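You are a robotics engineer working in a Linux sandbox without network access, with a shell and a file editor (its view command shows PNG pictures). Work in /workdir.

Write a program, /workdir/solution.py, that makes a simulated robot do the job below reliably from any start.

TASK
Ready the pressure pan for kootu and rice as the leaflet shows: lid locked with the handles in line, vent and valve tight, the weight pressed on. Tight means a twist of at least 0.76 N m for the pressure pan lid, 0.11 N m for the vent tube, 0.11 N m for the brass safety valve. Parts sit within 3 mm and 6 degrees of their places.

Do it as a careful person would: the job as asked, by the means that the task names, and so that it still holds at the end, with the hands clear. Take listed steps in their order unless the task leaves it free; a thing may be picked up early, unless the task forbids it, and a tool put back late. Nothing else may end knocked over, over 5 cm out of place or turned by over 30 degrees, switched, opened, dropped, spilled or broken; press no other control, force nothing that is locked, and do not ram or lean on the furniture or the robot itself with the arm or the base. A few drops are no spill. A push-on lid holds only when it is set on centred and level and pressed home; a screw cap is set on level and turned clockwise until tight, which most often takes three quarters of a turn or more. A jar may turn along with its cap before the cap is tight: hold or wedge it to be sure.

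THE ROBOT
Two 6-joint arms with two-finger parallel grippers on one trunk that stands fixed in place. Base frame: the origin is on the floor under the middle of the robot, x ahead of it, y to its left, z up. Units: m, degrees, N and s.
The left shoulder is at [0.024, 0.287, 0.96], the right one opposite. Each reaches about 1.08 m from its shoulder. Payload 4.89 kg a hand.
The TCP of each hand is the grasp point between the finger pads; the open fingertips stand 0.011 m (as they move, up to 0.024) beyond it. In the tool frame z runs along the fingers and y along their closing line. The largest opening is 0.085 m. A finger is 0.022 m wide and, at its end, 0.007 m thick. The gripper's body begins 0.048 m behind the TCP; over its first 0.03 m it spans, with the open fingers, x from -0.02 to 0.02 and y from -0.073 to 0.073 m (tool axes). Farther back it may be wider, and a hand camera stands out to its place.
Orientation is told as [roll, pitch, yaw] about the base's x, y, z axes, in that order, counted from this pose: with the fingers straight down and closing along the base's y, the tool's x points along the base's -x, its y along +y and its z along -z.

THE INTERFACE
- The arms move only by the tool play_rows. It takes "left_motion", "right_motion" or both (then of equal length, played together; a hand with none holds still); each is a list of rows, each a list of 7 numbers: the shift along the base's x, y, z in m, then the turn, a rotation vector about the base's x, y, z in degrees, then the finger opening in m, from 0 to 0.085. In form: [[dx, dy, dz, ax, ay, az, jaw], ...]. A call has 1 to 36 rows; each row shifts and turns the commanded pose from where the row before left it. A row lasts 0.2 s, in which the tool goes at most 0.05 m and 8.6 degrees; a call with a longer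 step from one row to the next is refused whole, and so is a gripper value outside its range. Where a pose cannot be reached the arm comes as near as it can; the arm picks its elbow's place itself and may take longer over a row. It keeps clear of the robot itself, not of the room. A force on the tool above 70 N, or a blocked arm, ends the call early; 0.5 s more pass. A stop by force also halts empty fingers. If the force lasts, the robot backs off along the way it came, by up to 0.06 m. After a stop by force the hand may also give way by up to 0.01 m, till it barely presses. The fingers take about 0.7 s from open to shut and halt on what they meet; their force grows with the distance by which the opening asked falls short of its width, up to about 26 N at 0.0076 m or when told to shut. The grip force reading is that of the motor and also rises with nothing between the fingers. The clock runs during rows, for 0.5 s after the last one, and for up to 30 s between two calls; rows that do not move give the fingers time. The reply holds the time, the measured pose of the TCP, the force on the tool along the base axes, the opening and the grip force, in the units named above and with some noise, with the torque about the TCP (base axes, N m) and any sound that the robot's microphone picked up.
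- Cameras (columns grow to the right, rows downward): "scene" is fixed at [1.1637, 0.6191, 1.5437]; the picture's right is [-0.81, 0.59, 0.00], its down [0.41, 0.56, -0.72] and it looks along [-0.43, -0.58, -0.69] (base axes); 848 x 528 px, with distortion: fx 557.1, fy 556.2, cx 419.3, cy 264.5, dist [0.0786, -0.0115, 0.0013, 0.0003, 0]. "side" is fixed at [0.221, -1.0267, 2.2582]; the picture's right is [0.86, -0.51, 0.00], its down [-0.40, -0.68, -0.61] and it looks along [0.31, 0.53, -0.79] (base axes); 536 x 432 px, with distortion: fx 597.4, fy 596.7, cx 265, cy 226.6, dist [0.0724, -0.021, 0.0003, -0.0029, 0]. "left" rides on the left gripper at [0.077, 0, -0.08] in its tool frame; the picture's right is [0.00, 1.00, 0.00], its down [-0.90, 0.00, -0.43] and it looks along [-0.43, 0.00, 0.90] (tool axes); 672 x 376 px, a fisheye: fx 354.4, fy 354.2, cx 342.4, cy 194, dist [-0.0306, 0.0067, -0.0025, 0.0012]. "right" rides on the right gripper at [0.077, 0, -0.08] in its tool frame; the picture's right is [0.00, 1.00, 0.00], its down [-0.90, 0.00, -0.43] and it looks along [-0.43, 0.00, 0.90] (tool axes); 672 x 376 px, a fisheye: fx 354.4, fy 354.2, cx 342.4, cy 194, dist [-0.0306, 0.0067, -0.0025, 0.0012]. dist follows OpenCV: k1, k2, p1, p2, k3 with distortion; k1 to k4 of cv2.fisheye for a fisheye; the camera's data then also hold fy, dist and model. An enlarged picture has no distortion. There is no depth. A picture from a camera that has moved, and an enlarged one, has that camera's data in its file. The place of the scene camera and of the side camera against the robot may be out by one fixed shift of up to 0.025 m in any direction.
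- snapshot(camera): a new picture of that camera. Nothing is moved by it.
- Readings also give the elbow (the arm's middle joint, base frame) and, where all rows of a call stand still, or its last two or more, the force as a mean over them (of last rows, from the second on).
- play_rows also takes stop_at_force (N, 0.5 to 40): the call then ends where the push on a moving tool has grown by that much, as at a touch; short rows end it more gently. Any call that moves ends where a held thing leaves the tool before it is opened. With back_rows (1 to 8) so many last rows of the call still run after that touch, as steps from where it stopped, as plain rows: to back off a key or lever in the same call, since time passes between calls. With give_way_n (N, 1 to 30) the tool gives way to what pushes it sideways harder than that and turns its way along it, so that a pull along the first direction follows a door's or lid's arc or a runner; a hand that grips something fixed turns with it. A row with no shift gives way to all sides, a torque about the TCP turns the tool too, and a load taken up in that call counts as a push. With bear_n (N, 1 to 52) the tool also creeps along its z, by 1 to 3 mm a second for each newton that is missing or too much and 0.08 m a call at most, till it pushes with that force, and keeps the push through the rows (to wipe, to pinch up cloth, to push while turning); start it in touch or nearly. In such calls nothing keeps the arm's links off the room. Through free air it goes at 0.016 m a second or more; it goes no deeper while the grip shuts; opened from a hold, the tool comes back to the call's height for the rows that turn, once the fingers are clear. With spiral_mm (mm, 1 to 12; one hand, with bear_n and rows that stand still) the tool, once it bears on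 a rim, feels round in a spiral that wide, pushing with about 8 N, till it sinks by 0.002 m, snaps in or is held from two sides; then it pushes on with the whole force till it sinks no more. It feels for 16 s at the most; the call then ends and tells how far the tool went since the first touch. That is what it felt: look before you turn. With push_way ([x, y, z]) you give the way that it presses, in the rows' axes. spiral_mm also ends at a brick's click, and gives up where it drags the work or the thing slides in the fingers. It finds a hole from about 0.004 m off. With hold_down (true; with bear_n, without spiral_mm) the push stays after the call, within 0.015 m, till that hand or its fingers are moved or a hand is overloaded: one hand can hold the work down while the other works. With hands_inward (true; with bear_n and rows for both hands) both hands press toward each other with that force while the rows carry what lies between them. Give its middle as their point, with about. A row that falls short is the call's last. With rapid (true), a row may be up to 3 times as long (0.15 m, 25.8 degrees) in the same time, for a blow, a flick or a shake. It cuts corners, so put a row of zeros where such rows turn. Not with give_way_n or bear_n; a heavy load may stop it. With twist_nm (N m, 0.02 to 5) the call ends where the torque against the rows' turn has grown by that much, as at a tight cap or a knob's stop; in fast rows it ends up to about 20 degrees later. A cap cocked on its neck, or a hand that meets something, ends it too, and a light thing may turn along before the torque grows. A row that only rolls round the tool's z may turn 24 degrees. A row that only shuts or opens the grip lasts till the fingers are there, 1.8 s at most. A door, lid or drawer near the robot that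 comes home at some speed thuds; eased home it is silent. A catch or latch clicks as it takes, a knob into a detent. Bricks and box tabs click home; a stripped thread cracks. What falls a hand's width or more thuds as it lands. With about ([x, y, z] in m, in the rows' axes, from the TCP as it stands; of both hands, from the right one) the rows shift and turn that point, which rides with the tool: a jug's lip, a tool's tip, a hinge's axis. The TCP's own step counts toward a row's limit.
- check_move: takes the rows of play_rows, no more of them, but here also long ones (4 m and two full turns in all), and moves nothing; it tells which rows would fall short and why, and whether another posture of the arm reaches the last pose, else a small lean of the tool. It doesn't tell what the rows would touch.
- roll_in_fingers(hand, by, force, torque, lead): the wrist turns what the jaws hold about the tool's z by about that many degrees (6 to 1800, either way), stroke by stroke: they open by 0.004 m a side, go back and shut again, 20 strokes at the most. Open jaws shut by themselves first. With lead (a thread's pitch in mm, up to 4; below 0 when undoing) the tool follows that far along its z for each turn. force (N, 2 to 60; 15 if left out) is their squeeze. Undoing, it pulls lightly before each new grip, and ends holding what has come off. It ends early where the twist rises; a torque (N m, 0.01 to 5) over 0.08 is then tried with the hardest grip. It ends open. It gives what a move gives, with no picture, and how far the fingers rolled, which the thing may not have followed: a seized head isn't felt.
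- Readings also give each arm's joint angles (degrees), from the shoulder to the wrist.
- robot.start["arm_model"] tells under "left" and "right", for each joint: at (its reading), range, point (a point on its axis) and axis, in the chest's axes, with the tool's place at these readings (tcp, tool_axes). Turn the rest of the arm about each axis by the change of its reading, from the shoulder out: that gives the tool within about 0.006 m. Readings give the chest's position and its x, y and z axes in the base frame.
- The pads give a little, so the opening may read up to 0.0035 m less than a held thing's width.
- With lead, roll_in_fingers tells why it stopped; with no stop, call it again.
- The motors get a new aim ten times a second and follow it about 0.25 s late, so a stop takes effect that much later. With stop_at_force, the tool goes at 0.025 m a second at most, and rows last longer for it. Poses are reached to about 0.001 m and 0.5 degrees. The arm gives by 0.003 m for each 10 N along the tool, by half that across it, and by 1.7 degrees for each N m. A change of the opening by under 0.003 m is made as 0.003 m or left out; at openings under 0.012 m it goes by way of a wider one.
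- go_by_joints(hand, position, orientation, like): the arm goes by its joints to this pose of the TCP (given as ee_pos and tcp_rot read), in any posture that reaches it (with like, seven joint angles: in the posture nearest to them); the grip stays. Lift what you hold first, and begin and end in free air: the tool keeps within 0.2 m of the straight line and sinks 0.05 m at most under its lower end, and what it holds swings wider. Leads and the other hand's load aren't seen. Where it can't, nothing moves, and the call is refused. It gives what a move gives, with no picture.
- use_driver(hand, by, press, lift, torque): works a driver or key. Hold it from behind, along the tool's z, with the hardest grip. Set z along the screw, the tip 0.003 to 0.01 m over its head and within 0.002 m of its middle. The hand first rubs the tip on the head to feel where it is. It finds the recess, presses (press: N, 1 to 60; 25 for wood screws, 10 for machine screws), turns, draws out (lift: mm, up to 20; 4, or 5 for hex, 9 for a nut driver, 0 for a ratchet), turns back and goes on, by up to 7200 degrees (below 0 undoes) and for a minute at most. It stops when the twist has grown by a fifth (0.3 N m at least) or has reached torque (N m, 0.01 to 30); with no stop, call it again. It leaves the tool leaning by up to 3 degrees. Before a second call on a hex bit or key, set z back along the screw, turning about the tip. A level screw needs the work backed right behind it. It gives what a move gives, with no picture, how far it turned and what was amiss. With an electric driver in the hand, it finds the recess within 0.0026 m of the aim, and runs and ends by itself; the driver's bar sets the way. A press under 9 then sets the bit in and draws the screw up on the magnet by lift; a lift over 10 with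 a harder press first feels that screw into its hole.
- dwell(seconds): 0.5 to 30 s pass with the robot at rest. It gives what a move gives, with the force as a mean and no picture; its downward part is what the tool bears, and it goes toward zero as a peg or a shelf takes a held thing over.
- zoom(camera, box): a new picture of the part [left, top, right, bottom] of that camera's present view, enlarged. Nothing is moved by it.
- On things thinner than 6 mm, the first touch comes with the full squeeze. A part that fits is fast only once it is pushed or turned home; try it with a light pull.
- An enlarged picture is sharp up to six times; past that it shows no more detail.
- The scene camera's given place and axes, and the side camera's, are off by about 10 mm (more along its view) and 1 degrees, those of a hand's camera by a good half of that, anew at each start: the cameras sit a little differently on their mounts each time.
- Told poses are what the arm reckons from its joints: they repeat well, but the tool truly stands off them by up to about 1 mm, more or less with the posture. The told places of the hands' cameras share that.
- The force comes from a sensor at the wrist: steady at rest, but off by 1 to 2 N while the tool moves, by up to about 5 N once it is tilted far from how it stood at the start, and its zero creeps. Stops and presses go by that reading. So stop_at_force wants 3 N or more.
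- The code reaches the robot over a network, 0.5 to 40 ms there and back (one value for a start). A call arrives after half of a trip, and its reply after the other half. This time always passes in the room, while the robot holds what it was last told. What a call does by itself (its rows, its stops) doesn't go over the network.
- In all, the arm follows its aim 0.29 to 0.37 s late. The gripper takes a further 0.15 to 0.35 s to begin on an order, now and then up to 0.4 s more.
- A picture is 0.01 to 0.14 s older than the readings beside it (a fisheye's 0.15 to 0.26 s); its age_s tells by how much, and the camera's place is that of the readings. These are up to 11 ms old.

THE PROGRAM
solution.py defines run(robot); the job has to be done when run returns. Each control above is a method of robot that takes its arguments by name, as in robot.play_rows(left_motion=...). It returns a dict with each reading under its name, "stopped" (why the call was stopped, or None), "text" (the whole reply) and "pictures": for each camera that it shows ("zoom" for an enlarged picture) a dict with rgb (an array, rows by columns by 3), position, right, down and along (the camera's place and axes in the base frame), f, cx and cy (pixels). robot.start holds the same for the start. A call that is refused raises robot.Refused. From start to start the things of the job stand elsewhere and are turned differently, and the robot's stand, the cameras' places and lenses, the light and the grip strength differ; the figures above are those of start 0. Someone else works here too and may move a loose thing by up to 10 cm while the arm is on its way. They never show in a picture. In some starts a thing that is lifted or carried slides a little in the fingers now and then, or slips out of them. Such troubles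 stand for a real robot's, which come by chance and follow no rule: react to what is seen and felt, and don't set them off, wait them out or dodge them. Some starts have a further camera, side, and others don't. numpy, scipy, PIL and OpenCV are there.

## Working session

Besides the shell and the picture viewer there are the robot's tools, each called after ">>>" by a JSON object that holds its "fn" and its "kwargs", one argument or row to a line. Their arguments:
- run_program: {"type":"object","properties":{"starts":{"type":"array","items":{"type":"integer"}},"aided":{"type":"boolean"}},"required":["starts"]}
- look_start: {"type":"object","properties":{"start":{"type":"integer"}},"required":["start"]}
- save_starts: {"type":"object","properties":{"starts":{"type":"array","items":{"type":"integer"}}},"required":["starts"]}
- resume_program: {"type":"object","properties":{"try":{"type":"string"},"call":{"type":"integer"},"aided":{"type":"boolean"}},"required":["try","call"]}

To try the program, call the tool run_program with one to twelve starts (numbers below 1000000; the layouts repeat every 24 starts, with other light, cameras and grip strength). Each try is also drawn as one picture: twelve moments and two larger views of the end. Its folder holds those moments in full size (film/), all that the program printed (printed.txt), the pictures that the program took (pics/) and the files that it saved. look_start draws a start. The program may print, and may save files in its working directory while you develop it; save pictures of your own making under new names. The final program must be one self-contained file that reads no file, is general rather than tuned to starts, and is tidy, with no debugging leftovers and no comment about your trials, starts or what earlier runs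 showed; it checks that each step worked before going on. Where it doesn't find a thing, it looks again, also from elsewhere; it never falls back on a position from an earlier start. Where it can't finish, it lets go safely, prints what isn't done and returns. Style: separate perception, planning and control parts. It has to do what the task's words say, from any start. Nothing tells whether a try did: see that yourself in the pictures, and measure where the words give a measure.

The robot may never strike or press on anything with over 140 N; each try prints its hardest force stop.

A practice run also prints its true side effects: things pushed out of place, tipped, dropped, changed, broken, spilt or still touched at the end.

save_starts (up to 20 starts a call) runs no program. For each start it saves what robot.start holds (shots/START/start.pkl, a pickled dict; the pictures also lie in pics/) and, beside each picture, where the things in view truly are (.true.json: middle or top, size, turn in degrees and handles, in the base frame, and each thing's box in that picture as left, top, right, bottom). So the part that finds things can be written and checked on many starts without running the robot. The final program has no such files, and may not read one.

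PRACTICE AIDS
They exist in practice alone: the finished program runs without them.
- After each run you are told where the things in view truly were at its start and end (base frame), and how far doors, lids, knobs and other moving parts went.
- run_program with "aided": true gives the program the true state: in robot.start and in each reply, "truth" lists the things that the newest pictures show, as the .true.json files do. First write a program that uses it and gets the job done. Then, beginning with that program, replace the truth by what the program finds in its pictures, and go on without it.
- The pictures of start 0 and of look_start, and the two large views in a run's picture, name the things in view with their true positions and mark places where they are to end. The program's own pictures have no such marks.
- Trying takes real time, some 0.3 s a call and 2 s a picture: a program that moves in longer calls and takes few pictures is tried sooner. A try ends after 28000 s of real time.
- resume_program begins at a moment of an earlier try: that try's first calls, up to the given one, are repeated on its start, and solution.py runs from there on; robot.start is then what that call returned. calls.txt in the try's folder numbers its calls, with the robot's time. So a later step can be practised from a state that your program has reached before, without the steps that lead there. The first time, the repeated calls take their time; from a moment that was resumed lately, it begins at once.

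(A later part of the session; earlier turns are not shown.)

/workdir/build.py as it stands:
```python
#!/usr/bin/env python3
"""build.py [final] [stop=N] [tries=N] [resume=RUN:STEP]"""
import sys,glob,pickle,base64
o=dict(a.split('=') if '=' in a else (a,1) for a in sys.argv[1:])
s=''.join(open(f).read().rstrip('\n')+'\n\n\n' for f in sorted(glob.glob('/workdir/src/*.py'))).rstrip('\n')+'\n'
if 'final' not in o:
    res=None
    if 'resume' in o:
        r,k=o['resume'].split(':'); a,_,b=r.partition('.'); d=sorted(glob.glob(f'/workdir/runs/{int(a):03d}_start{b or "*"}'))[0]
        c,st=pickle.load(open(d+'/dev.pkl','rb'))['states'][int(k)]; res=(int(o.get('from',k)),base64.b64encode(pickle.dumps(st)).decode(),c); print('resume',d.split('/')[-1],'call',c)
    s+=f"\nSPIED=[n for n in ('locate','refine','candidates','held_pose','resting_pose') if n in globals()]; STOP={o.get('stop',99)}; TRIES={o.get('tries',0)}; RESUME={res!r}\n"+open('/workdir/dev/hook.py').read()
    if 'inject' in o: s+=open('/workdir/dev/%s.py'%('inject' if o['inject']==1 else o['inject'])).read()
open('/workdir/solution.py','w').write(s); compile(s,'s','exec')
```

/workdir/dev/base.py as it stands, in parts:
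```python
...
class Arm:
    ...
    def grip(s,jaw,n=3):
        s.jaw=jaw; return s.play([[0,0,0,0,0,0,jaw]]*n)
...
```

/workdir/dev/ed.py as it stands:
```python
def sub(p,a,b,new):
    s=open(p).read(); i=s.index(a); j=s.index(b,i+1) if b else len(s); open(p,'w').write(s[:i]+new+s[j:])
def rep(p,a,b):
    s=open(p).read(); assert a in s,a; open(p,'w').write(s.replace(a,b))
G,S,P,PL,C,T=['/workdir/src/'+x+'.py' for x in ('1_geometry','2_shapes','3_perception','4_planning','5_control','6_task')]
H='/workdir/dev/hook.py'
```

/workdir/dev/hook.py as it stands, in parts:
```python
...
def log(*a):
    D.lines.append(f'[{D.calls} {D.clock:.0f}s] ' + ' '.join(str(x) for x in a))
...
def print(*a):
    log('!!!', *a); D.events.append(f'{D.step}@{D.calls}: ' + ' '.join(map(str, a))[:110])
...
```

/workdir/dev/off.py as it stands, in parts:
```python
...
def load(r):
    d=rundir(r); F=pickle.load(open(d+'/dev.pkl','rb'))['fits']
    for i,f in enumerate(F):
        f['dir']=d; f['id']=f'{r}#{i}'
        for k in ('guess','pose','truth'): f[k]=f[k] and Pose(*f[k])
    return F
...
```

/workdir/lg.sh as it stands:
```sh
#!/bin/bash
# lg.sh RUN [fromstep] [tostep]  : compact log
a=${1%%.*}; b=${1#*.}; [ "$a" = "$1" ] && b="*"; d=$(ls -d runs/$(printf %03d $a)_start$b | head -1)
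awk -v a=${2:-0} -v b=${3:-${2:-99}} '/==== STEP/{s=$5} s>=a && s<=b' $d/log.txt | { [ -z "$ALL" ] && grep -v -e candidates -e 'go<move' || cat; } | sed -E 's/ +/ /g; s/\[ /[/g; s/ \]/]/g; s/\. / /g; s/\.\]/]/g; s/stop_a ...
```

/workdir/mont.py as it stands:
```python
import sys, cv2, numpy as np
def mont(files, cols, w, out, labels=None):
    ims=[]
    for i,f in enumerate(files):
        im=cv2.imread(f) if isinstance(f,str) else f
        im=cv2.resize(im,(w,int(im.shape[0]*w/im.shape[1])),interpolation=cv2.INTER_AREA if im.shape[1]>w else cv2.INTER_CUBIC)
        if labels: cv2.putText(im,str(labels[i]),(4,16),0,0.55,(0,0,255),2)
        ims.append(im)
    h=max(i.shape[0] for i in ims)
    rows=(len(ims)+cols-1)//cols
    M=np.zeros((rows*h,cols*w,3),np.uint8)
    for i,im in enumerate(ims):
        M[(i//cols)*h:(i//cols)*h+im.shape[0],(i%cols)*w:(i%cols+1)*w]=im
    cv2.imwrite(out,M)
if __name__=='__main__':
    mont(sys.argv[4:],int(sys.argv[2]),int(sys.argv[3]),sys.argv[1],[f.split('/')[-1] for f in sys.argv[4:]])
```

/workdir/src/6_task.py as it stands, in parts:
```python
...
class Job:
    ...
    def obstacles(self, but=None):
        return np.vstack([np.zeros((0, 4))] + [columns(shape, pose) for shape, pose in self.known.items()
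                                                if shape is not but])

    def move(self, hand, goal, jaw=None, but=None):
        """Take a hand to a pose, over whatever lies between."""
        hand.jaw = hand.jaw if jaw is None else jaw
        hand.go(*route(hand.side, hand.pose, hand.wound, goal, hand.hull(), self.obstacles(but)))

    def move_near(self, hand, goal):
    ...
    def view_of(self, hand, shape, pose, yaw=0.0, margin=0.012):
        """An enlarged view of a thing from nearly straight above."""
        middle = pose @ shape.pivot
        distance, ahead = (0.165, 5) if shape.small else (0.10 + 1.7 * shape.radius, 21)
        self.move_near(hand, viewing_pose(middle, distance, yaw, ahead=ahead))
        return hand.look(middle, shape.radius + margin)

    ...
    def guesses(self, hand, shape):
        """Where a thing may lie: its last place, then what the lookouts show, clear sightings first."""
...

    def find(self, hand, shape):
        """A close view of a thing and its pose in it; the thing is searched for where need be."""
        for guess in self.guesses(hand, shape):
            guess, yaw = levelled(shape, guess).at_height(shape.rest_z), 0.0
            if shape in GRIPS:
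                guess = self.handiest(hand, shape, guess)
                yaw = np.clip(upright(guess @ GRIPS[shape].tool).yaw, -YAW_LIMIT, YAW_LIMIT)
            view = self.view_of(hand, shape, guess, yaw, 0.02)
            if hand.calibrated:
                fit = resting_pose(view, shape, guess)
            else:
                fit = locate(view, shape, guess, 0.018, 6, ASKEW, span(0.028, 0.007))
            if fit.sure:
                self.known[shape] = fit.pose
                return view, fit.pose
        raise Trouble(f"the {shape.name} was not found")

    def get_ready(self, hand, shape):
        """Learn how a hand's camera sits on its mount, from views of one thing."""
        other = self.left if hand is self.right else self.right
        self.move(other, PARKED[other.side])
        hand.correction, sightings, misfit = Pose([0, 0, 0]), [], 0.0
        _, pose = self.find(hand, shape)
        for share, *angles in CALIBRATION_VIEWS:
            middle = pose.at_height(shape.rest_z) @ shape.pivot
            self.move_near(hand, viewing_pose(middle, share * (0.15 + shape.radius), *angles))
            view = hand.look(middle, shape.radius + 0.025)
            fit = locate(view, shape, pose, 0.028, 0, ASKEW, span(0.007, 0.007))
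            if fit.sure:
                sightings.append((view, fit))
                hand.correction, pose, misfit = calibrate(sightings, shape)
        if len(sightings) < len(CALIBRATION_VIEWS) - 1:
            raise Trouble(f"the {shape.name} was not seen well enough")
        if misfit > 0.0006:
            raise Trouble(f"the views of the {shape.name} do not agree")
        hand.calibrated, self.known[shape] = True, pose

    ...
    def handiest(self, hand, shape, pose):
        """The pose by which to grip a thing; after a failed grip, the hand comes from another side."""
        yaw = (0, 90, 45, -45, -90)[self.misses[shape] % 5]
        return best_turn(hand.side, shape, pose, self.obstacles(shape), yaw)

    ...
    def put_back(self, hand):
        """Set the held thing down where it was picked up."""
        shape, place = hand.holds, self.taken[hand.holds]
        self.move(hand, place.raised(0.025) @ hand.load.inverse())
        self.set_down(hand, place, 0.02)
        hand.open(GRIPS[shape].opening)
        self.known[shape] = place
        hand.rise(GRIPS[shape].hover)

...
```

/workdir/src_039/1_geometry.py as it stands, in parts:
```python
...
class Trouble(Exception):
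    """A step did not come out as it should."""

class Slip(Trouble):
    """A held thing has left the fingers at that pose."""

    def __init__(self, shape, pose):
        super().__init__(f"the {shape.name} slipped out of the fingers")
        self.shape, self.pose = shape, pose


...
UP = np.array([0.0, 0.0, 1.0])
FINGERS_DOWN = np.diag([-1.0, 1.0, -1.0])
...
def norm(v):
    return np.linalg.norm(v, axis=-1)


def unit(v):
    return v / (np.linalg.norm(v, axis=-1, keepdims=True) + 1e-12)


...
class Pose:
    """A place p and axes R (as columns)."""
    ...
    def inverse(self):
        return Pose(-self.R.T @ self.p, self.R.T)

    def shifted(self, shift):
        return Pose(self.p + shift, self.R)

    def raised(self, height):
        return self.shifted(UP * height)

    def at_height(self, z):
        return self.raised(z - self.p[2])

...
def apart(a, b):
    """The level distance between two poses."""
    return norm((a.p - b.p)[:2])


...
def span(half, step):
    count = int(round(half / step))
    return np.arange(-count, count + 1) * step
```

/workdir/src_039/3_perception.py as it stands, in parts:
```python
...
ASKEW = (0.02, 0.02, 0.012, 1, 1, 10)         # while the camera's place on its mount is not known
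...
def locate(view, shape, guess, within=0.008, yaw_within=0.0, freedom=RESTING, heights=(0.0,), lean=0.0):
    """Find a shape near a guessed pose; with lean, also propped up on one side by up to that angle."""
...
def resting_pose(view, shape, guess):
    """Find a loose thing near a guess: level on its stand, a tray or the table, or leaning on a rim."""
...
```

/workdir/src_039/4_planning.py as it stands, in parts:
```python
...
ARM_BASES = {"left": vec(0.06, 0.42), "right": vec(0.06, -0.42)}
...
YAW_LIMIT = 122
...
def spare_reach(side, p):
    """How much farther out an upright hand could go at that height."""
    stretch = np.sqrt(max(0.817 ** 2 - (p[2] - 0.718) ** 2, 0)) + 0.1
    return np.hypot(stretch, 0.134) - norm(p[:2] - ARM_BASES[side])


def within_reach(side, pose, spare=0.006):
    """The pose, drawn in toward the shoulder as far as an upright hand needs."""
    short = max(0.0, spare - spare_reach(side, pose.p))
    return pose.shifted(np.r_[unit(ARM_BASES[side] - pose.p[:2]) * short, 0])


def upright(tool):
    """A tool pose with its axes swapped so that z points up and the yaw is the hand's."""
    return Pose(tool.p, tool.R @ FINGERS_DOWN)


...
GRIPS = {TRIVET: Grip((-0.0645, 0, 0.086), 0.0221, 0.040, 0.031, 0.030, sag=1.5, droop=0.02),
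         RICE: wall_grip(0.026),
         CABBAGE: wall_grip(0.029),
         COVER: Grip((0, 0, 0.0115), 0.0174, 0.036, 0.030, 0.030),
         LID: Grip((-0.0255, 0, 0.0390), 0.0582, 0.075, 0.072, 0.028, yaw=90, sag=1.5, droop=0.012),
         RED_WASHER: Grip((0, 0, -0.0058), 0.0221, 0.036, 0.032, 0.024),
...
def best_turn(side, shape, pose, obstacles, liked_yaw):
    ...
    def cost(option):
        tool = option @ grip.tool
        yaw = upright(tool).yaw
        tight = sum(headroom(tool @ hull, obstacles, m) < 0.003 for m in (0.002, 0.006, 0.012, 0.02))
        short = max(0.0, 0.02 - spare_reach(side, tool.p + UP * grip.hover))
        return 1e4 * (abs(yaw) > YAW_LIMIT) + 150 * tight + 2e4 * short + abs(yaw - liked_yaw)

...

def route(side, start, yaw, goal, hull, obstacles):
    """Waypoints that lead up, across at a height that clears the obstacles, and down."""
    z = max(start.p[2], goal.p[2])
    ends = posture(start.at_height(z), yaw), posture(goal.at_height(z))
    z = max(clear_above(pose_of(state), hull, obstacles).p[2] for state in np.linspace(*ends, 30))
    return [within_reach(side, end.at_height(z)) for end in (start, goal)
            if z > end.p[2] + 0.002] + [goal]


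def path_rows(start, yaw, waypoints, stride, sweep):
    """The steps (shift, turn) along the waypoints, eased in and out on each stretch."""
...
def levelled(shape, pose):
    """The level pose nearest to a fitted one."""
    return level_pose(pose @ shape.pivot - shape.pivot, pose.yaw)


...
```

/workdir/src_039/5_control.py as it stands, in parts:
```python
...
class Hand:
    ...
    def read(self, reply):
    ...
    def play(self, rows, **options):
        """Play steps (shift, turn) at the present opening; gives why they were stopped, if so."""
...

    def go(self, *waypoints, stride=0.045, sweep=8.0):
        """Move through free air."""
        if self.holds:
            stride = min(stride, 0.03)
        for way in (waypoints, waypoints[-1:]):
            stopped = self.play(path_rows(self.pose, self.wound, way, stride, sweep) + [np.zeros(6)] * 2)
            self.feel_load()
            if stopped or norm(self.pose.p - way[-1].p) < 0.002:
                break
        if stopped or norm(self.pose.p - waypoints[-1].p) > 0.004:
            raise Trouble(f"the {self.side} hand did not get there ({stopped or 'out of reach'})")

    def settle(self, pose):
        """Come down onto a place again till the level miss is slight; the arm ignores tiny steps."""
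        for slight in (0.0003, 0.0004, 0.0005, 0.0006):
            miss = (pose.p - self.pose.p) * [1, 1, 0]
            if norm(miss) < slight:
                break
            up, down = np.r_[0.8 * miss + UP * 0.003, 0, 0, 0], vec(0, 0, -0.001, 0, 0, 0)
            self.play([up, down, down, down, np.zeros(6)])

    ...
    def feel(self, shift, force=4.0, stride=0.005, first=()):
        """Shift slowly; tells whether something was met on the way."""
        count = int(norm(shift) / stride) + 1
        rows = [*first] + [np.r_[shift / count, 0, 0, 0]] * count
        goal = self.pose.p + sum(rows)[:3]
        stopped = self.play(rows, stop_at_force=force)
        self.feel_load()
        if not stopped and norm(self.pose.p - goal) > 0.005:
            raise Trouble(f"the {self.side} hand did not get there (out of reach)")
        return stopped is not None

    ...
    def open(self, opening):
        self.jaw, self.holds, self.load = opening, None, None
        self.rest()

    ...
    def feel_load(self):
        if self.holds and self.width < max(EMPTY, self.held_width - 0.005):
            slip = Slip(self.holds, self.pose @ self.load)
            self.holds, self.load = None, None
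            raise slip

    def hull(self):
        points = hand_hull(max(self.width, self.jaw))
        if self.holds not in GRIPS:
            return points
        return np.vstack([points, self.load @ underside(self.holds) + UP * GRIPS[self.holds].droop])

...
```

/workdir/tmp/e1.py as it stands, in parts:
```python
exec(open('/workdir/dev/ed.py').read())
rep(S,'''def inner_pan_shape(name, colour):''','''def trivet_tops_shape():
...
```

```bash
cd /workdir && ALL=1 ./lg.sh 41.409 8 | grep -v candidates | cut -c1-200 | head -40; ./lg.sh 41.415 9 | grep -v swivel | cut -c1-200
```

```text
[178 409s] ==== STEP 8 the lid set on
[179 413s] L go<move [752.2 -32.1 1019.9] [0.1 -0.1 0] w85.2 F [0.1 0.3 0.3] 
[180 413s] #110 resting_pose PAN 061_zoom [770.1 -31.3 739.6] y178.6 t0.1 e0.76 c0.86 dg [-0.2 0.2 -0.4] 0.4s
[180 413s] #111 refine PAN 061_zoom [770.1 -31.3 739.4] y178.6 t0.1 e0.78 c0.86 dg [-0 -0 -0.1] 0.0s
[181 418s] L go<move [873.5 325.1 942.4] [0.1 -0.1 0] w85.2 F [0.2 0.3 0.1] 
[182 418s] #112 resting_pose LID 062_zoom [898 330.3 740.3] y-90.2 t0.0 e0.60 c0.92 dg [5.2 4.9 -3.7] 0.9s
[183 421s] L go<move [898.2 356 826.7] [0.1 -0.1 0] w75.1 F [0.3 0.2 0.1] 
[184 421s] #113 refine LID 063_left [897.1 329.8 742.3] y-90.5 t0.4 e0.68 c0.95 dg [-0.9 -0.4 2] 0.1s
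[184 421s] #114 locate LID 063_left [897 329.9 742.5] y-90.6 t0.5 e0.66 c0.95 dg [-0 0.1 0.2] 0.1s
[185 423s] L lower_to<grasp {sf: 4.0} [897.3 355.4 800.2] [0.1 -0.1 0] w75.1 F [0.1 0.5 0.3] 
[186 425s] L shut<grasp [897.2 355.3 801.5] [-0.2 -0.1 -0.1] w58.3 F [-0.3 0.1 2.1] 
[187 427s] L go<rise [896.8 355.7 824.8] [-0.1 -0.1 -0.1] w58.3 F [0.1 0.3 -3.9] 
[188 432s] L go<move [793.2 -18.7 926.1] [-0.5 -0.2 -61.2] w58.8 F [0.1 0.3 -4] 
[189 432s] #115 held_pose LID 064_left [770.6 -29.5 864.2] y-152.1 t1.1 e0.40 c0.65 dg [0.2 1.8 -2.9] 1.5s
[190 434s] L go<set_down [793.4 -19.1 926.5] [-1.1 -0.5 -60.7] w58.8 F [-0 0.4 -3.9] 
[191 436s] L lower_to<set_down {sf: 5.0} [793.5 -19.3 915.4] [-1.1 -0.5 -60.7] w58.8 F [0.2 0.6 -3.6] 
[192 438s] L lower_to<set_down {sf: 4.0} [792.8 -19.8 910.2] [-1.2 -0.5 -60.7] w58.8 F [-0.2 0.5 -3.2] {stopped: touch} 
[192 438s] !!! Trouble: the lid caught on its way down.
[193 440s] L go<rise [793 -19.7 939.2] [-1.1 -0.5 -60.7] w58.8 F [-0 0.4 -4] 
[194 445s] L go<move [897.5 355.8 830] [-1.5 -0.5 0.6] w58.8 F [0 0.1 -4.2] 
[195 446s] L go<set_down [897.5 356 829.6] [-1.8 -0.6 0.6] w58.8 F [0 0.3 -3.8] 
[196 448s] L lower_to<set_down {sf: 5.0} [898.9 356.2 813.1] [-1.8 -0.6 0.6] w58.8 F [0.1 0.7 -3.9] 
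[197 450s] L lower_to<set_down {sf: 4.0} [897.5 355.8 806.5] [-2.2 -0.6 0.6] w58.8 F [-0.1 0.6 -1.6] {stopped: touch} 
[198 452s] L open<put_back [897.4 355.8 806.4] [-1.9 -0.9 0.6] w74.9 F [0 0.5 -0] 
[199 453s] L go<rise [897.4 355.8 834.5] [-1.9 -1 0.6] w74.9 F [-0.2 0.3 0.2] 
[200 458s] L go<move [751.9 -31.2 1019.4] [0.1 0.3 0] w84.7 F [-0.3 0.3 0] 
[201 458s] #116 resting_pose PAN 065_zoom [770.1 -31.9 739.7] y178.5 t0.0 e0.77 c0.86 dg [0 -0.6 -0.3] 0.5s
[201 458s] #117 refine PAN 065_zoom [770 -32 739.6] y178.5 t0.1 e0.76 c0.86 dg [-0.1 -0.1 -0.1] 0.0s
[202 462s] L go<move [876.9 330.4 943.1] [0 0.1 -0.6] w84.7 F [0.2 0.5 0.2] 
[203 462s] #118 resting_pose LID 066_zoom [898.4 330.1 740.3] y-89.6 t0.0 e0.57 c0.91 dg [1.2 0.1 -3.7] 4.8s
[204 469s] L go<move [898.8 355.6 826.6] [0.1 0 0.5] w74.9 F [0.1 0.3 0.2] 
[205 469s] #119 refine LID 067_left [897.5 329.6 742.3] y-89.7 t0.3 e0.64 c0.95 dg [-0.9 -0.5 2.1] 0.1s
[205 469s] #120 locate LID 067_left [897.5 329.6 742.5] y-89.8 t0.4 e0.61 c0.95 dg [0 0 0.2] 0.1s
[206 472s] L lower_to<grasp {sf: 4.0} [897.2 355.1 799.6] [0.1 0 0.5] w74.9 F [-0.5 0.8 0.5] 
[207 473s] L shut<grasp [897.3 354.9 801.4] [-0.1 0 0.4] w58.3 F [-0.7 0.2 3.5] 
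[208 475s] L go<rise [897 355.5 825] [0 -0.1 0.5] w58.3 F [-0 0.4 -3.9] 
[209 480s] L go<move [793.4 -19 925.4] [-0.2 -0.1 -61.2] w58.3 F [-0.1 0.6 -4] 
[210 480s] #121 held_pose LID 068_left [770.6 -30.8 866.9] y-151.3 t0.1 e0.57 c0.62 dg [-0.4 0.7 0.5] 1.2s
[211 483s] L go<set_down [793.1 -19.9 925.1] [-0.2 -0.1 -61.2] w58.3 F [-0.2 0.6 -3.8] 
[212 484s] L lower_to<set_down {sf: 5.0} [792.6 -20.2 912.9] [-0.2 -0.1 -61.2] w58.3 F [-0.5 0.5 -3.7] 
[161 359s] ==== STEP 9 the lid locked
[163 361s] #97 locate LID 053_zoom [768.9 -32.4 845.7] y-161.4 t0.2 e0.63 c0.91 dg [0 0.2 0.7] 0.6s
[163 361s] #98 locate LID 053_zoom [770.4 -32.2 844.5] y-162.3 t0.1 e0.64 c0.91 dg [1.5 0.1 -1.2] 0.1s
[165 367s] L lower_to<turn_lid {sf: 4.0} [681.1 -61 883.3] [0 0 17.9] w61.9 F [0.2 0.5 0.7] 
[166 368s] L turn_lid<lock_lid [681.1 -61 883.4] [0 0 17.9] w61.9 F [0.4 0.6 0.4] 
[167 370s] L shut<turn_lid [681 -61.1 882.6] [0 0 17.9] w50.2 F [0.1 0.5 0.5] 
[204 424s] L turn_lid<lock_lid [680.2 -4.6 881.9] [-0.1 0.1 -17.2] w50.2 F [-2.8 -6 -0.6] 
[206 428s] L open<turn_lid [680.2 -4.5 881.8] [-0.3 0 -17.3] w64.2 F [-0.1 -0.3 -0.5] 
[207 430s] L go<rise [681.5 -1.7 917.7] [0.1 0 -18.6] w64.2 F [0.1 0.8 0.1] 
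[208 431s] L go<rise [680.1 -4.5 916.5] [-0.4 -0.1 -17.4] w64.2 F [0.2 0.3 -0.3] 
[210 435s] #99 locate LID 054_zoom [769.6 -31.2 845.1] y165.5 t0.2 e0.66 c0.91 dg [-0.2 1.6 0.9] 0.6s
[210 435s] #100 locate LID 054_zoom [769.4 -30.7 845.1] y164.7 t0.4 e0.69 c0.91 dg [-0.3 0.5 0] 0.1s
[212 442s] L lower_to<turn_lid {sf: 4.0} [678.7 -5.8 882.4] [0.1 0 -15.5] w62.3 F [0.5 0.5 0.4] 
[213 444s] L turn_lid<lock_lid [678.7 -5.8 882.5] [0.1 -0.1 -15.5] w62.3 F [0.6 0.1 0.3] 
[214 446s] L shut<turn_lid [678.8 -5.5 882.6] [0.3 0 -15.4] w50.2 F [0.3 2.4 0.6] 
[250 505s] L open<turn_lid [674.1 -29.5 882] [-0.2 -0.1 -1] w64.2 F [0.3 -0.3 -0.6] 
[251 507s] L go<rise [674.5 -26.5 917.9] [0.2 0 -2.4] w64.2 F [0 0.1 -0.8] 
[252 508s] L go<rise [674.3 -29.6 917] [-0.2 0 -1.1] w64.2 F [0.1 0.5 -0.5] 
[254 512s] #101 locate LID 055_zoom [768 -31 845.6] y-179.6 t0.5 e0.69 c0.91 dg [-0.1 0.4 1.2] 0.7s
[254 512s] #102 locate LID 055_zoom [767.9 -31.1 845.9] y-179.6 t0.6 e0.71 c0.91 dg [-0 -0 0.3] 0.1s
[254 512s] !!! The lid is locked with 1.47 N m, 2.0 degrees off the line.
```

```bash
cd /workdir && cat > tmp/rl.py <<'EOF'
import sys,re,glob; sys.path.insert(0,'dev')
from off import *
rows=[]
for f in glob.glob('runs/0[1-4]*/log.txt'):
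    for l in open(f):
        if 'out of reach, app' in l and 'joint 3' in l:
            m=re.search(r'\] ([LR]) .*?\[([^]]*)\] \[([^]]*)\] w',l)
            p=np.array(m[2].split(),float)/1e3; a=np.array(m[3].split(),float)
            rows.append(('left' if m[1]=='L' else 'right',Pose(p,Rotation.from_euler('xyz',a,degrees=True).as_matrix()@FINGERS_DOWN)))
print(len(rows))
for L in (0,0.2,0.242,0.28):
    s=np.array([spare_reach(h,P.p-L*(P.R[:,2]+UP)) for h,P in rows])*1e3
    print(L,np.percentile(s,[0,5,25,50,75,95,100]).round(1))
EOF
python3 tmp/rl.py
```

```text
64
0 [-64.9 -41.8  16.1  31.9  48.1  50.6  56.5]
0.2 [-11.4  -7.9   5.5   9.9  12.9  13.4  17.7]
0.242 [-1.2 -0.7  2.5  4.9  5.5  6.6  9.5]
0.28 [-1.8 -1.8 -1.3 -0.5  0.9  5.6 10.2]
```

```bash
cd /workdir && cat > tmp/e2.py <<'EOF'
exec(open('/workdir/dev/ed.py').read())
rep(G,'''class Slip(Trouble):''','''class OutOfReach(Trouble):
    """An arm fell short of where it was sent."""

    def __init__(self, side):
        super().__init__(f"the {side} hand cannot reach there")


class Slip(Trouble):''')
sub(PL,'def within_reach','def upright','''def under_wrist(tool):
    """Where the TCP would be if the hand hung upright from the same place of the wrist."""
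    return tool.p - 0.275 * (tool.R[:, 2] + UP)


def within_reach(side, tool, spare=0.006):
    """The tool pose, drawn in toward the shoulder as far as the arm needs."""
    short = max(0.0, *(spare - spare_reach(side, p) for p in (tool.p, under_wrist(tool))))
    return tool.shifted(np.r_[unit(ARM_BASES[side] - tool.p[:2]) * short, 0])


''')
rep(PL,"spare_reach(side, tool.p + UP * grip.hover))","spare_reach(side, under_wrist(tool) + UP * grip.hover))")
rep(PL,"def route(side, start, yaw, goal, hull, obstacles):","def route(side, start, yaw, goal, hull, obstacles, spare):")
rep(PL,"[within_reach(side, end.at_height(z)) for end","[within_reach(side, end.at_height(z), spare) for end")
sub(C,'    def go(self','    def settle','''    def go(self, *waypoints, stride=0.045, sweep=8.0):
        """Move through free air; a slight miss at the end is made up for."""
        if self.holds:
            stride = min(stride, 0.03)
        for way in (waypoints, waypoints[-1:]):
            stopped = self.play(path_rows(self.pose, self.wound, way, stride, sweep) + [np.zeros(6)] * 2)
            self.feel_load()
            if stopped:
                raise Trouble(f"the {self.side} hand did not get there ({stopped})")
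            miss = norm(self.pose.p - way[-1].p)
            if not 0.002 < miss < 0.02:
                break
        if miss > 0.004:
            raise OutOfReach(self.side)

''')
rep(C,'''            raise Trouble(f"the {self.side} hand did not get there (out of reach)")''','''            raise OutOfReach(self.side)''')
rep(T,'''        """Take a hand to a pose, over whatever lies between."""
        hand.jaw = hand.jaw if jaw is None else jaw
        hand.go(*route(hand.side, hand.pose, hand.wound, goal, hand.hull(), self.obstacles(but)))
''','''        """Take a hand to a pose, over whatever lies between; by a nearer way if the arm falls short."""
        def waypoints(spare):
            return route(hand.side, hand.pose, hand.wound, goal, hand.hull(), self.obstacles(but), spare)

        hand.jaw = hand.jaw if jaw is None else jaw
        try:
            hand.go(*waypoints(0.006))
        except OutOfReach:
            hand.go(*waypoints(0.03))
''')
rep(T,'''        """Set the held thing down where it was picked up."""
        shape, place = hand.holds, self.taken[hand.holds]
        self.move(hand, place.raised(0.025) @ hand.load.inverse())
''','''        """Set the held thing down where it was picked up, or as near to there as the arm reaches."""
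        shape, place = hand.holds, self.taken[hand.holds]
        over = place.raised(0.025) @ hand.load.inverse()
        self.move(hand, within_reach(hand.side, over))
        place = place.shifted(within_reach(hand.side, over).p - over.p)
''')
EOF
python3 tmp/e2.py; grep -n "within_reach" src/*.py; grep -n "def hand_pose" -A8 src/1_geometry.py
```

```text
src/4_planning.py:23:def within_reach(side, tool, spare=0.006):
src/4_planning.py:141:    return [within_reach(side, end.at_height(z), spare) for end in (start, goal)
src/5_control.py:70:        self.go(within_reach(self.side, self.pose.raised(height)), stride=0.015)
src/6_task.py:79:            goal = within_reach(hand.side, clear_above(goal, hand.hull(), self.obstacles()), 0.012)
src/6_task.py:236:        self.move(hand, within_reach(hand.side, over))
src/6_task.py:237:        place = place.shifted(within_reach(hand.side, over).p - over.p)
src/6_task.py:419:        hand.go(within_reach(hand.side, hand_pose(out.p + UP * 0.01, upright(out).yaw)))
121:def hand_pose(p, yaw=0.0, slant=0.0):
122-    """A tool pose with the fingers down, then slanted forward and turned about the vertical."""
123-    return Pose(p, turn_z(yaw) @ turn([0, -slant, 0]) @ FINGERS_DOWN)
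124-
125-
126-def apart(a, b):
127-    """The level distance between two poses."""
128-    return norm((a.p - b.p)[:2])
129-
```

```bash
cd /workdir && ./build.py stop=5 resume=41.411:4
```

```text
resume 041_start411 call 104
```

>>> {"fn": "resume_program", "kwargs": {
  "try": "041_start411",
  "call": 114
}}

```text
start 411: the program ran to its end; ended at 321 s after 23 calls; force stops 0; side effects: none; picture: runs/042_start411/film.png
truly, at the start (base frame, m): pressure pan middle [0.862, 0.0, 0.796], turned -180.0 degrees; lifting trivet middle [0.769, -0.217, 0.794], turned -90.0 degrees; rice pan middle [0.759, -0.415, 0.766], turned -90.0 degrees; cabbage pan middle [0.942, -0.235, 0.766], turned -90.0 degrees; flat pan cover middle [0.932, -0.415, 0.755], turned -90.0 degrees; red washer middle [0.734, 0.458, 0.754], turned -88.0 degrees; black washer middle [0.739, 0.318, 0.754], turned -88.0 degrees; pressure pan lid middle [0.899, 0.325, 0.769], turned -88.0 degrees; vent tube middle [0.737, 0.388, 0.765], turned -88.0 degrees; brass safety valve middle [0.742, 0.248, 0.752], turned -88.0 degrees; small whistle weight middle [0.745, 0.178, 0.767], turned -88.0 degrees; teal tray middle [0.849, 0.323, 0.748], turned -88.0 degrees; teal tray middle [0.847, -0.315, 0.746], turned -90.0 degrees
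truly, at the end (base frame, m): pressure pan middle [0.734, 0.023, 0.796], turned 179.0 degrees; lifting trivet middle [0.801, 0.021, 0.795], turned 178.0 degrees; rice pan middle [0.801, 0.021, 0.774], turned -93.0 degrees; cabbage pan middle [0.801, 0.022, 0.813], turned -89.0 degrees; flat pan cover middle [0.932, -0.415, 0.755], turned -90.0 degrees; red washer middle [0.734, 0.458, 0.754], turned -88.0 degrees; black washer middle [0.739, 0.318, 0.754], turned -88.0 degrees; pressure pan lid middle [0.899, 0.325, 0.769], turned -88.0 degrees; vent tube middle [0.737, 0.388, 0.765], turned -88.0 degrees; brass safety valve middle [0.742, 0.248, 0.752], turned -88.0 degrees; small whistle weight middle [0.745, 0.178, 0.767], turned -88.0 degrees; teal tray middle [0.847, -0.315, 0.746], turned -90.0 degrees; leaflet middle [1.16, -0.002, 0.873], turned -86.0 degrees; teal tray middle [0.849, 0.323, 0.748], turned -88.0 degrees
 | calls 127 pics 7 61s
```

```bash
cd /workdir && ALL=1 ./lg.sh 42 4 | cut -c1-170 | head -24; grep -E "TRIVET|RICE|locate PAN" runs/041_start411/log.txt | grep -v cand | tail -14 | cut -c1-150
```

```text
[106 274s] ==== STEP 4 the cabbage pan on the rice pan
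[107 277s] R go<move [1030.1 -464.6 959.4] [-18 1.3 80.8] w85.3 F [-0.5 -0.1 0.6] {right hand out of reach, approached as f: row 14 (row 14: joint 3 at its end (1 is at t
[108 282s] R go<move [934.3 -238 906.9] [0 0.3 0.1] w85.3 F [-0 0.2 0.8] 
[109 282s] #0 resting_pose CABBAGE 003_zoom [940.2 -256.9 746.8] y-0.0 t2.8 e0.59 c0.89 dg [-3.9 -21.1 2.8] 1.1s
[110 285s] R go<move [939.7 -318.9 834.6] [-2.7 -0.9 0.2] w22.0 F [0.2 0.4 0.9] 
[111 285s] #1 refine CABBAGE 004_right [941.3 -257.4 745.4] y-0.0 t3.5 e0.51 c0.89 dg [1.1 -0.5 -1.5] 0.1s
[111 285s] #2 locate CABBAGE 004_right [942.8 -257.7 743.9] y-0.0 t1.1 e0.72 c0.88 dg [1.5 -0.3 -1.5] 0.1s
[112 288s] R lower_to<grasp {sf: 4.0} [939.6 -318.8 801.6] [-2.7 -0.9 0.2] w22.0 F [-0.1 0.7 1] 
[113 290s] R shut<grasp [940 -318.7 801.8] [-2.4 -0.9 0] w4.0 F [0.3 0.3 1.1] 
[114 291s] R go<rise [939.9 -318.7 826.1] [-3 -0.8 0.2] w4.0 F [0 0.2 -2.2] 
[115 296s] R go<move [799.4 -43.7 923.4] [0.9 0.6 -1.4] w4.0 F [0 0.7 -1.9] 
[116 296s] #3 held_pose CABBAGE 005_right [800.8 20.2 866.1] y-1.4 t2.3 e0.60 c0.85 dg [-0.1 -1.4 -4.5] 2.3s
[116 296s] #4 locate PAN 005_right [799.9 23.1 740.4] y178.7 t0.0 e0.87 c0.47 dg [-0.4 0.2 0.4] 0.1s
[117 300s] R go<set_down [799.9 -41.6 923.4] [0.1 0.7 -1.4] w4.0 F [-0.1 0.2 -2.3] 
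[118 304s] R lower_to<set_down {sf: 6.5} [800.3 -41.7 861.7] [0.1 0.7 -1.4] w4.0 F [-0.3 -0.1 -2] 
[119 306s] R lower_to<set_down {sf: 5.5} [800.1 -41.3 849.1] [0.4 0.2 -1.4] w4.0 F [-0.8 -0.2 3] 
[120 308s] R open<leave [799.6 -40.1 849.2] [0.3 0 -1.3] w12.2 F [-0.8 2.4 0.4] 
[121 311s] R go<leave_in_pan [799.5 -41.2 887.6] [-0.1 0.6 -1.3] w13.0 F [0.2 0.5 0.5] 
[122 312s] R go<leave_in_pan [799.4 -40 890.4] [0.4 0.2 -1.5] w13.0 F [0 0.1 0.6] 
[123 313s] R go<leave_in_pan [799.7 -40.2 900.1] [0.4 0.2 -1.5] w13.0 F [-0 0.4 0.4] 
[124 316s] R go<move [782.8 23 1019.3] [-0.3 -0.2 0] w85.3 F [0.1 0.3 0.8] 
[125 316s] #5 resting_pose PAN 006_zoom [800.2 21.6 740.6] y178.2 t0.0 e0.83 c0.73 dg [-0.1 -1.4 0.6] 0.6s
[125 316s] #6 refine PAN 006_zoom [800.2 21.5 740.8] y178.2 t0.0 e0.81 c0.73 dg [-0.1 -0 0.2] 0.0s
[126 321s] R go<move [784.2 -24.3 1001.6] [0 17.9 -109.8] w85.3 F [0.2 0.2 0.8] 
[79 192s]    #47 refine RICE 029_right [ 759.3 -415.1  744.1] y0.0 t0.4 e0.74 c0.93 dg [ 0.1 -0.2 -0.2]  0.1s
[79 192s]    #48 locate RICE 029_right [ 758.9 -415.7  743.9] y0.0 t0.2 e0.71 c0.93 dg [-0.4 -0.6 -0.3]  0.1s
[84 205s]    #49 held_pose RICE 030_right [801.1  22.3 862.1] y-1.2 t0.6 e0.79 c0.93 dg [ 0.4 -0.7 -7.8]  1.9s
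[84 205s]    #50 locate PAN 030_right [799.9  23.2 740.6] y178.8 t0.1 e0.86 c0.47 dg [-0.7  0.1  0.6]  0.1s
[94 229s]    #53 locate RICE 032_zoom [801.   20.8 752.1] y-1.4 t0.0 e0.92 c0.93 dg [ 0.4 -2.2  0.1]  0.3s
[94 229s]    #54 locate PAN 032_zoom [800.   22.8 740.9] y178.6 t0.0 e0.62 c0.86 dg [-0.2 -0.2  0.9]  0.3s
[94 229s]    #55 locate TRIVET_TOPS 032_zoom [800.9  22.2 746. ] y-1.3 t0.0 e0.98 c0.95 dg [ 0.7 -0.8  1. ]  0.3s
[104 254s]    #58 locate RICE 034_zoom [800.8  22.  752.2] y-1.4 t0.0 e0.86 c0.93 dg [ 0.1 -0.6  0.2]  0.2s
[104 254s]    #59 locate PAN 034_zoom [800.1  23.  741.1] y178.6 t0.0 e0.63 c0.86 dg [-0.1  0.   1.1]  0.2s
[104 254s]    #60 locate TRIVET_TOPS 034_zoom [801.   22.4 746.2] y-1.4 t0.0 e0.96 c0.95 dg [ 0.7 -0.6  1.2]  0.2s
[160 367s]    #85 locate PAN 051_right [718.2 145.7 740.2] y-168.7 t0.1 e0.87 c0.47 dg [-0.5 -0.1  0.2]  0.1s
[170 390s]    #89 locate PAN 053_zoom [719.3 143.8 740.4] y-169.5 t0.1 e0.60 c0.89 dg [-0.3  0.1  0.4]  0.2s
[179 411s]    #95 locate PAN 056_right [719.1 143.8 740.3] y-169.2 t0.1 e0.83 c0.47 dg [-0.5  0.1  0.3]  0.2s
[191 434s]    #99 locate PAN 058_zoom [719.1 143.7 740.9] y-169.4 t0.0 e0.62 c0.91 dg [-0.4  0.1  0.9]  0.3s
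```

```bash
cd /workdir && cat dev/off.py | head -40; cat > tmp/rp.py <<'EOF'
import sys; sys.path.insert(0,'dev')
from off import *
from multiprocessing import Pool
def job(d):
    r=d[6:8]+'.'+d.split('start')[1]; out=[]
    try: F=load(r)
    except Exception: return out
    for i,f in enumerate(F):
        if f['kind']=='resting_pose' and (f['pose'].tilt>1 or apart(f['pose'],f['guess'])>0.012) and f['e']>0.3:
            out.append('%s #%d %s d%.0f t%.1f e%.2f z%.1f | truth %s'%(r,i,f['shape'],apart(f['pose'],f['guess'])*1e3,f['pose'].tilt,f['e'],f['pose'].p[2]*1e3,None if not f['truth'] else ((f['pose'].p-f['truth'].p)*1e3).round(1)))
    return out
print('\n'.join(sum(Pool(6).map(job,sorted(glob.glob('runs/0[2-4]*'))),[])))
EOF
./build.py; python3 tmp/rp.py
```

```text
"""offline tools: from off import *; F=load(run); views(F[i]); overlay(...)"""
import pickle,glob,sys,time
sys.path.insert(0,'/workdir')
from mont import mont
exec(''.join(open(f).read() for f in sorted(glob.glob('/workdir/src/[1234]_*.py'))))
np.set_printoptions(precision=2,suppress=True,linewidth=200)
def rundir(r):
    a,_,b=str(r).partition('.'); return sorted(glob.glob(f'/workdir/runs/{int(a):03d}_start{b or "*"}'))[0]
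def load(r):
    d=rundir(r); F=pickle.load(open(d+'/dev.pkl','rb'))['fits']
    for i,f in enumerate(F):
        f['dir']=d; f['id']=f'{r}#{i}'
        for k in ('guess','pose','truth'): f[k]=f[k] and Pose(*f[k])
    return F
def shape_of(f): return globals()[f['shape']]
import json
_J={}
def picfile(d,pic):
    key=lambda c: np.r_[np.array(c['position'])*1000,np.array(c['right'])*100,c['f'],c['cx'],c['cy']]
    if d not in _J:
        fs=sorted(x for x in glob.glob(d+'/pics/*.json') if 'true' not in x); _J[d]=(fs,np.array([key(json.load(open(x))) for x in fs]))
    fs,K=_J[d]; e=norm(K-key(pic)); ok=[x[:-4]+'png' for x,q in zip(fs,e) if q<e.min()+1e-6]
    return ([x for x in ok if pic.get('file','?') in x] or ok)[-1]
def views(f):
    out=[]
    for v in f['views']:
        pic=dict(v['pic']); pic['rgb']=cv2.imread(picfile(f['dir'],pic))[:,:,::-1].copy()
        w=View(pic,Pose([0,0,0]),Pose(*v['tool']),v['opening']); w.camera=Pose(*v['camera'])
        w.blocked=np.unpackbits(v['blocked'])[:w.blocked.size].reshape(w.blocked.shape); out.append(w)
    return out
def overlay(v,shape,pose,scale=2,crop=True,gamma=0.75):
    im=cv2.resize(v.picture['rgb'][:,:,::-1],None,fx=scale,fy=scale,interpolation=cv2.INTER_CUBIC)
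    im=(255*(im/255.)**gamma).astype(np.uint8)
    P,T,_=v.outline(shape,pose)
    if not len(P): return im
    slack=0.9+0.00012/v.pixel_size(pose.p); _,o,s=v.edge_offsets(P,T,slack); uv=(v.project(P)+.5)*scale-.5
    for q,ok in zip(uv,(abs(o)<slack)&(s>0.9)): cv2.circle(im,tuple(int(round(x*4)) for x in q),6,(0,255,0) if ok else (0,0,255),-1,cv2.LINE_AA,2)
    if crop:
        c=(uv.max(0)+uv.min(0))/2; h=(uv.max(0)-uv.min(0)).max()/2*1.15+10
        im=im[max(0,int(c[1]-h)):int(c[1]+h),max(0,int(c[0]-h)):int(c[0]+h)]
20.1 #58 COVER d19 t0.0 e0.34 z739.9 | truth [-121.2  470.9   -4.1]
20.17 #78 RICE d15 t3.8 e0.36 z749.9 | truth [ 20.1 371.5  -2.1]
20.17 #108 RICE d24 t0.0 e0.32 z744.0 | truth [ 252.2 -126.8   -8. ]
20.17 #113 RICE d22 t2.1 e0.36 z751.2 | truth [ 15.4 367.2  -0.8]
20.17 #126 RICE d18 t9.2 e0.33 z754.0 | truth [253.1   1.    2. ]
20.41 #42 RICE d2 t2.1 e0.73 z752.2 | truth [0.  0.3 0.2]
21.18 #28 TRIVET d3 t4.0 e0.97 z749.0 | truth [-3.4  0.3  0. ]
21.18 #60 COVER d1 t5.7 e0.98 z750.6 | truth [ 0.9 -1.4  0.1]
21.18 #101 LID d2 t2.5 e0.68 z748.2 | truth [1.5 0.1 0.2]
21.18 #107 LID d3 t2.1 e0.69 z748.5 | truth [2.  0.  0.5]
21.18 #113 LID d1 t2.7 e0.69 z748.8 | truth [ 1.5 -0.3  0.8]
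21.18 #119 LID d3 t2.7 e0.71 z748.5 | truth [2.2 0.2 0.5]
21.19 #74 COVER d2 t4.5 e0.97 z750.2 | truth [-0.  -0.3  1.7]
21.19 #111 LID d2 t2.7 e0.63 z748.8 | truth [0.4 1.3 2.8]
21.19 #117 LID d2 t2.5 e0.71 z748.8 | truth [-0.3  1.7  2.8]
21.19 #123 LID d2 t2.4 e0.72 z748.7 | truth [0.4 1.1 2.7]
21.19 #129 LID d2 t3.4 e0.62 z750.1 | truth [-0.7  1.1  4.1]
21.20 #28 TRIVET d6 t4.5 e0.97 z750.1 | truth [1.5 4.1 1.1]
21.20 #68 COVER d1 t4.5 e0.98 z749.6 | truth [1.2 0.1 1.1]
21.20 #100 LID d12 t0.1 e0.74 z743.6 | truth [-0.1  0.1 -0.4]
21.20 #105 LID d2 t2.6 e0.74 z747.9 | truth [0.  1.8 1.9]
21.20 #111 LID d2 t2.6 e0.77 z747.9 | truth [0.6 1.2 1.9]
21.20 #117 LID d2 t2.7 e0.76 z748.1 | truth [0.9 1.8 2.1]
21.20 #123 LID d2 t2.5 e0.76 z748.0 | truth [0.5 1.9 2. ]
21.21 #55 CABBAGE d13 t0.0 e0.89 z743.9 | truth [-0.9  0.2 -0.1]
21.21 #64 COVER d19 t0.1 e0.99 z744.1 | truth [0.4 0.1 0.1]
21.21 #106 LID d2 t2.3 e0.66 z749.5 | truth [0.9 1.8 3.5]
21.21 #112 LID d2 t2.5 e0.69 z749.3 | truth [0.9 1.4 3.3]
21.21 #118 LID d2 t2.5 e0.65 z750.0 | truth [0.  1.7 4. ]
21.21 #124 LID d2 t2.6 e0.69 z749.7 | truth [0.3 1.3 3.7]
22.18 #7 LID d2 t2.7 e0.69 z749.3 | truth [0.3 1.4 3.3]
24.60 #34 TRIVET d15 t0.0 e0.98 z744.6 | truth [ 0.6 -0.6  0.6]
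24.60 #110 LID d20 t0.0 e0.61 z744.1 | truth [ 0.2 -0.5  0.1]
24.65 #17 PAN d16 t0.0 e0.78 z739.9 | truth [-0.  -0.5 -0.1]
24.65 #45 CABBAGE d13 t0.0 e0.90 z743.9 | truth [ 0.2 -0.4 -0.1]
24.69 #164 RICE d23 t7.8 e0.33 z756.6 | truth [381.1  72.4   4.6]
24.70 #41 RICE d23 t7.9 e0.42 z751.9 | truth [-4.3  2.2  7.9]
24.70 #67 COVER d15 t15.0 e0.38 z752.6 | truth [150.4 422.4   8.6]
24.70 #68 COVER d1 t10.1 e0.38 z752.8 | truth [147.5 421.7   8.8]
24.70 #69 COVER d7 t9.2 e0.39 z750.1 | truth [153.2 422.3   6.1]
24.70 #70 COVER d4 t6.4 e0.34 z751.6 | truth [148.7 421.8   7.6]
25.103 #88 LID d14 t0.1 e0.72 z743.5 | truth [-0.1 -0.1 -0.5]
25.103 #104 VENT d13 t0.1 e0.97 z743.9 | truth [ 0.4 -0.4 -0.1]
25.103 #116 BLACK_WASHER d12 t0.0 e0.97 z753.1 | truth [ 0.5 -0.5  0.1]
25.103 #121 VALVE d13 t0.0 e0.78 z744.2 | truth [ 0.5 -0.3  0.2]
25.103 #129 WEIGHT d13 t0.0 e0.84 z744.2 | truth [ 0.3 -0.2  0.2]
25.111 #151 WEIGHT d14 t0.1 e0.75 z744.4 | truth [0.1 0.1 0.4]
25.69 #61 CABBAGE d16 t0.1 e0.76 z744.3 | truth [ 0.7 -1.   0.3]
26.124 #50 COVER d13 t0.0 e0.98 z743.5 | truth [ 0.5 -0.9 -0.5]
26.125 #24 PAN d13 t0.0 e0.81 z740.2 | truth [0.4 0.  0.2]
26.143 #56 COVER d15 t0.1 e0.96 z744.6 | truth [ 1.2 -0.5  0.6]
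32.276 #43 RICE d2 t4.6 e0.85 z748.9 | truth [-0.  -1.9 -0.1]
32.286 #144 WEIGHT d12 t0.0 e0.63 z744.3 | truth [-0.4 -0.1  0.3]
32.287 #34 RICE d15 t12.6 e0.33 z753.8 | truth [160.3 -12.7   9.8]
35.112 #37 TRIVET d1 t3.4 e0.94 z748.4 | truth [0.2 1.7 0.4]
35.302 #17 PAN d14 t0.0 e0.78 z740.2 | truth [-0.3 -0.   0.2]
35.302 #41 CABBAGE d17 t0.1 e0.86 z744.2 | truth [ 0.3 -0.2  0.2]
35.307 #31 TRIVET d1 t4.1 e0.94 z749.4 | truth [-0.   3.6  0.4]
35.307 #38 TRIVET d4 t3.9 e0.94 z749.1 | truth [0.4 3.7 0.1]
35.307 #110 LID d12 t0.1 e0.68 z743.4 | truth [ 1.5 -0.3 -0.6]
36.302 #17 PAN d14 t0.0 e0.79 z740.0 | truth [-0.3 -0.3  0. ]
36.302 #32 RICE d12 t0.0 e0.88 z744.2 | truth [-0.5  0.1  0.2]
36.302 #49 CABBAGE d16 t0.0 e0.85 z744.1 | truth [ 0.2 -0.2  0.1]
36.309 #38 RICE d15 t0.1 e0.85 z744.0 | truth [ 0.9  0.3 -0. ]
36.309 #55 CABBAGE d13 t0.0 e0.89 z744.3 | truth [-0.5  1.2  0.3]
36.60 #61 CABBAGE d23 t3.3 e0.70 z746.7 | truth [ 0.5 -0.4  1.7]
39.143 #47 CABBAGE d13 t0.0 e0.89 z744.0 | truth [-0.  -0.2 -0. ]
39.143 #73 COVER d14 t0.0 e0.95 z743.9 | truth [ 1.4 -0.4 -0.1]
39.242 #47 CABBAGE d16 t0.0 e0.95 z744.4 | truth [ 0.3 -0.5  0.4]
39.302 #17 PAN d14 t0.1 e0.77 z740.2 | truth [-0.4  0.3  0.2]
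39.302 #32 RICE d12 t0.0 e0.89 z743.9 | truth [-0.5  0.2 -0.1]
39.302 #45 CABBAGE d17 t0.0 e0.87 z743.9 | truth [ 0.3 -0.1 -0.1]
39.309 #38 RICE d15 t0.0 e0.84 z744.3 | truth [0.9 0.4 0.3]
39.309 #47 CABBAGE d14 t0.0 e0.88 z744.4 | truth [-0.4  0.7  0.4]
39.60 #73 CABBAGE d12 t0.0 e0.87 z744.0 | truth [ 0.5 -0.4  0. ]
40.242 #58 CABBAGE d18 t0.0 e0.96 z744.3 | truth [ 0.2 -0.5  0.3]
40.302 #17 PAN d13 t0.0 e0.80 z739.7 | truth [-1.2  0.1 -0.3]
40.302 #52 CABBAGE d17 t0.0 e0.87 z744.0 | truth [ 0.1 -0.1 -0. ]
41.411 #37 TRIVET d1 t4.3 e0.97 z749.9 | truth None
41.411 #66 CABBAGE d22 t5.3 e0.54 z748.7 | truth None
41.411 #153 VENT d15 t0.0 e0.95 z743.9 | truth None
41.411 #178 WEIGHT d12 t0.0 e0.75 z744.1 | truth None
41.417 #17 PAN d13 t0.1 e0.78 z740.5 | truth None
41.417 #42 CABBAGE d12 t0.0 e0.88 z743.6 | truth None
41.417 #57 COVER d15 t0.0 e0.98 z743.8 | truth None
42.411 #0 CABBAGE d22 t2.8 e0.59 z746.8 | truth None
```

```bash
cd /workdir && cat > tmp/e3.py <<'EOF'
exec(open('/workdir/dev/ed.py').read())
sub(T,'    def find(self','    def get_ready','''    def look_closely(self, hand, shape, guess):
        guess, yaw = levelled(shape, guess).at_height(shape.rest_z), 0.0
        if shape in GRIPS:
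            guess = self.handiest(hand, shape, guess)
            yaw = np.clip(upright(guess @ GRIPS[shape].tool).yaw, -YAW_LIMIT, YAW_LIMIT)
        view = self.view_of(hand, shape, guess, yaw, 0.02)
        if hand.calibrated:
            return view, resting_pose(view, shape, guess)
        return view, locate(view, shape, guess, 0.018, 6, ASKEW, span(0.028, 0.007))

    def find(self, hand, shape):
        """A close view of a thing and its pose in it; the thing is searched for where need be."""
        for guess in self.guesses(hand, shape):
            view, fit = self.look_closely(hand, shape, guess)
            if hand.calibrated and fit.good and apart(fit.pose, guess) > 0.016:     # at the view's edge
                view, fit = self.look_closely(hand, shape, fit.pose)
            if fit.sure:
                self.known[shape] = fit.pose
                return view, fit.pose
        raise Trouble(f"the {shape.name} was not found")

''')
EOF
python3 tmp/e3.py; ./build.py
```

```text
(no output)
```

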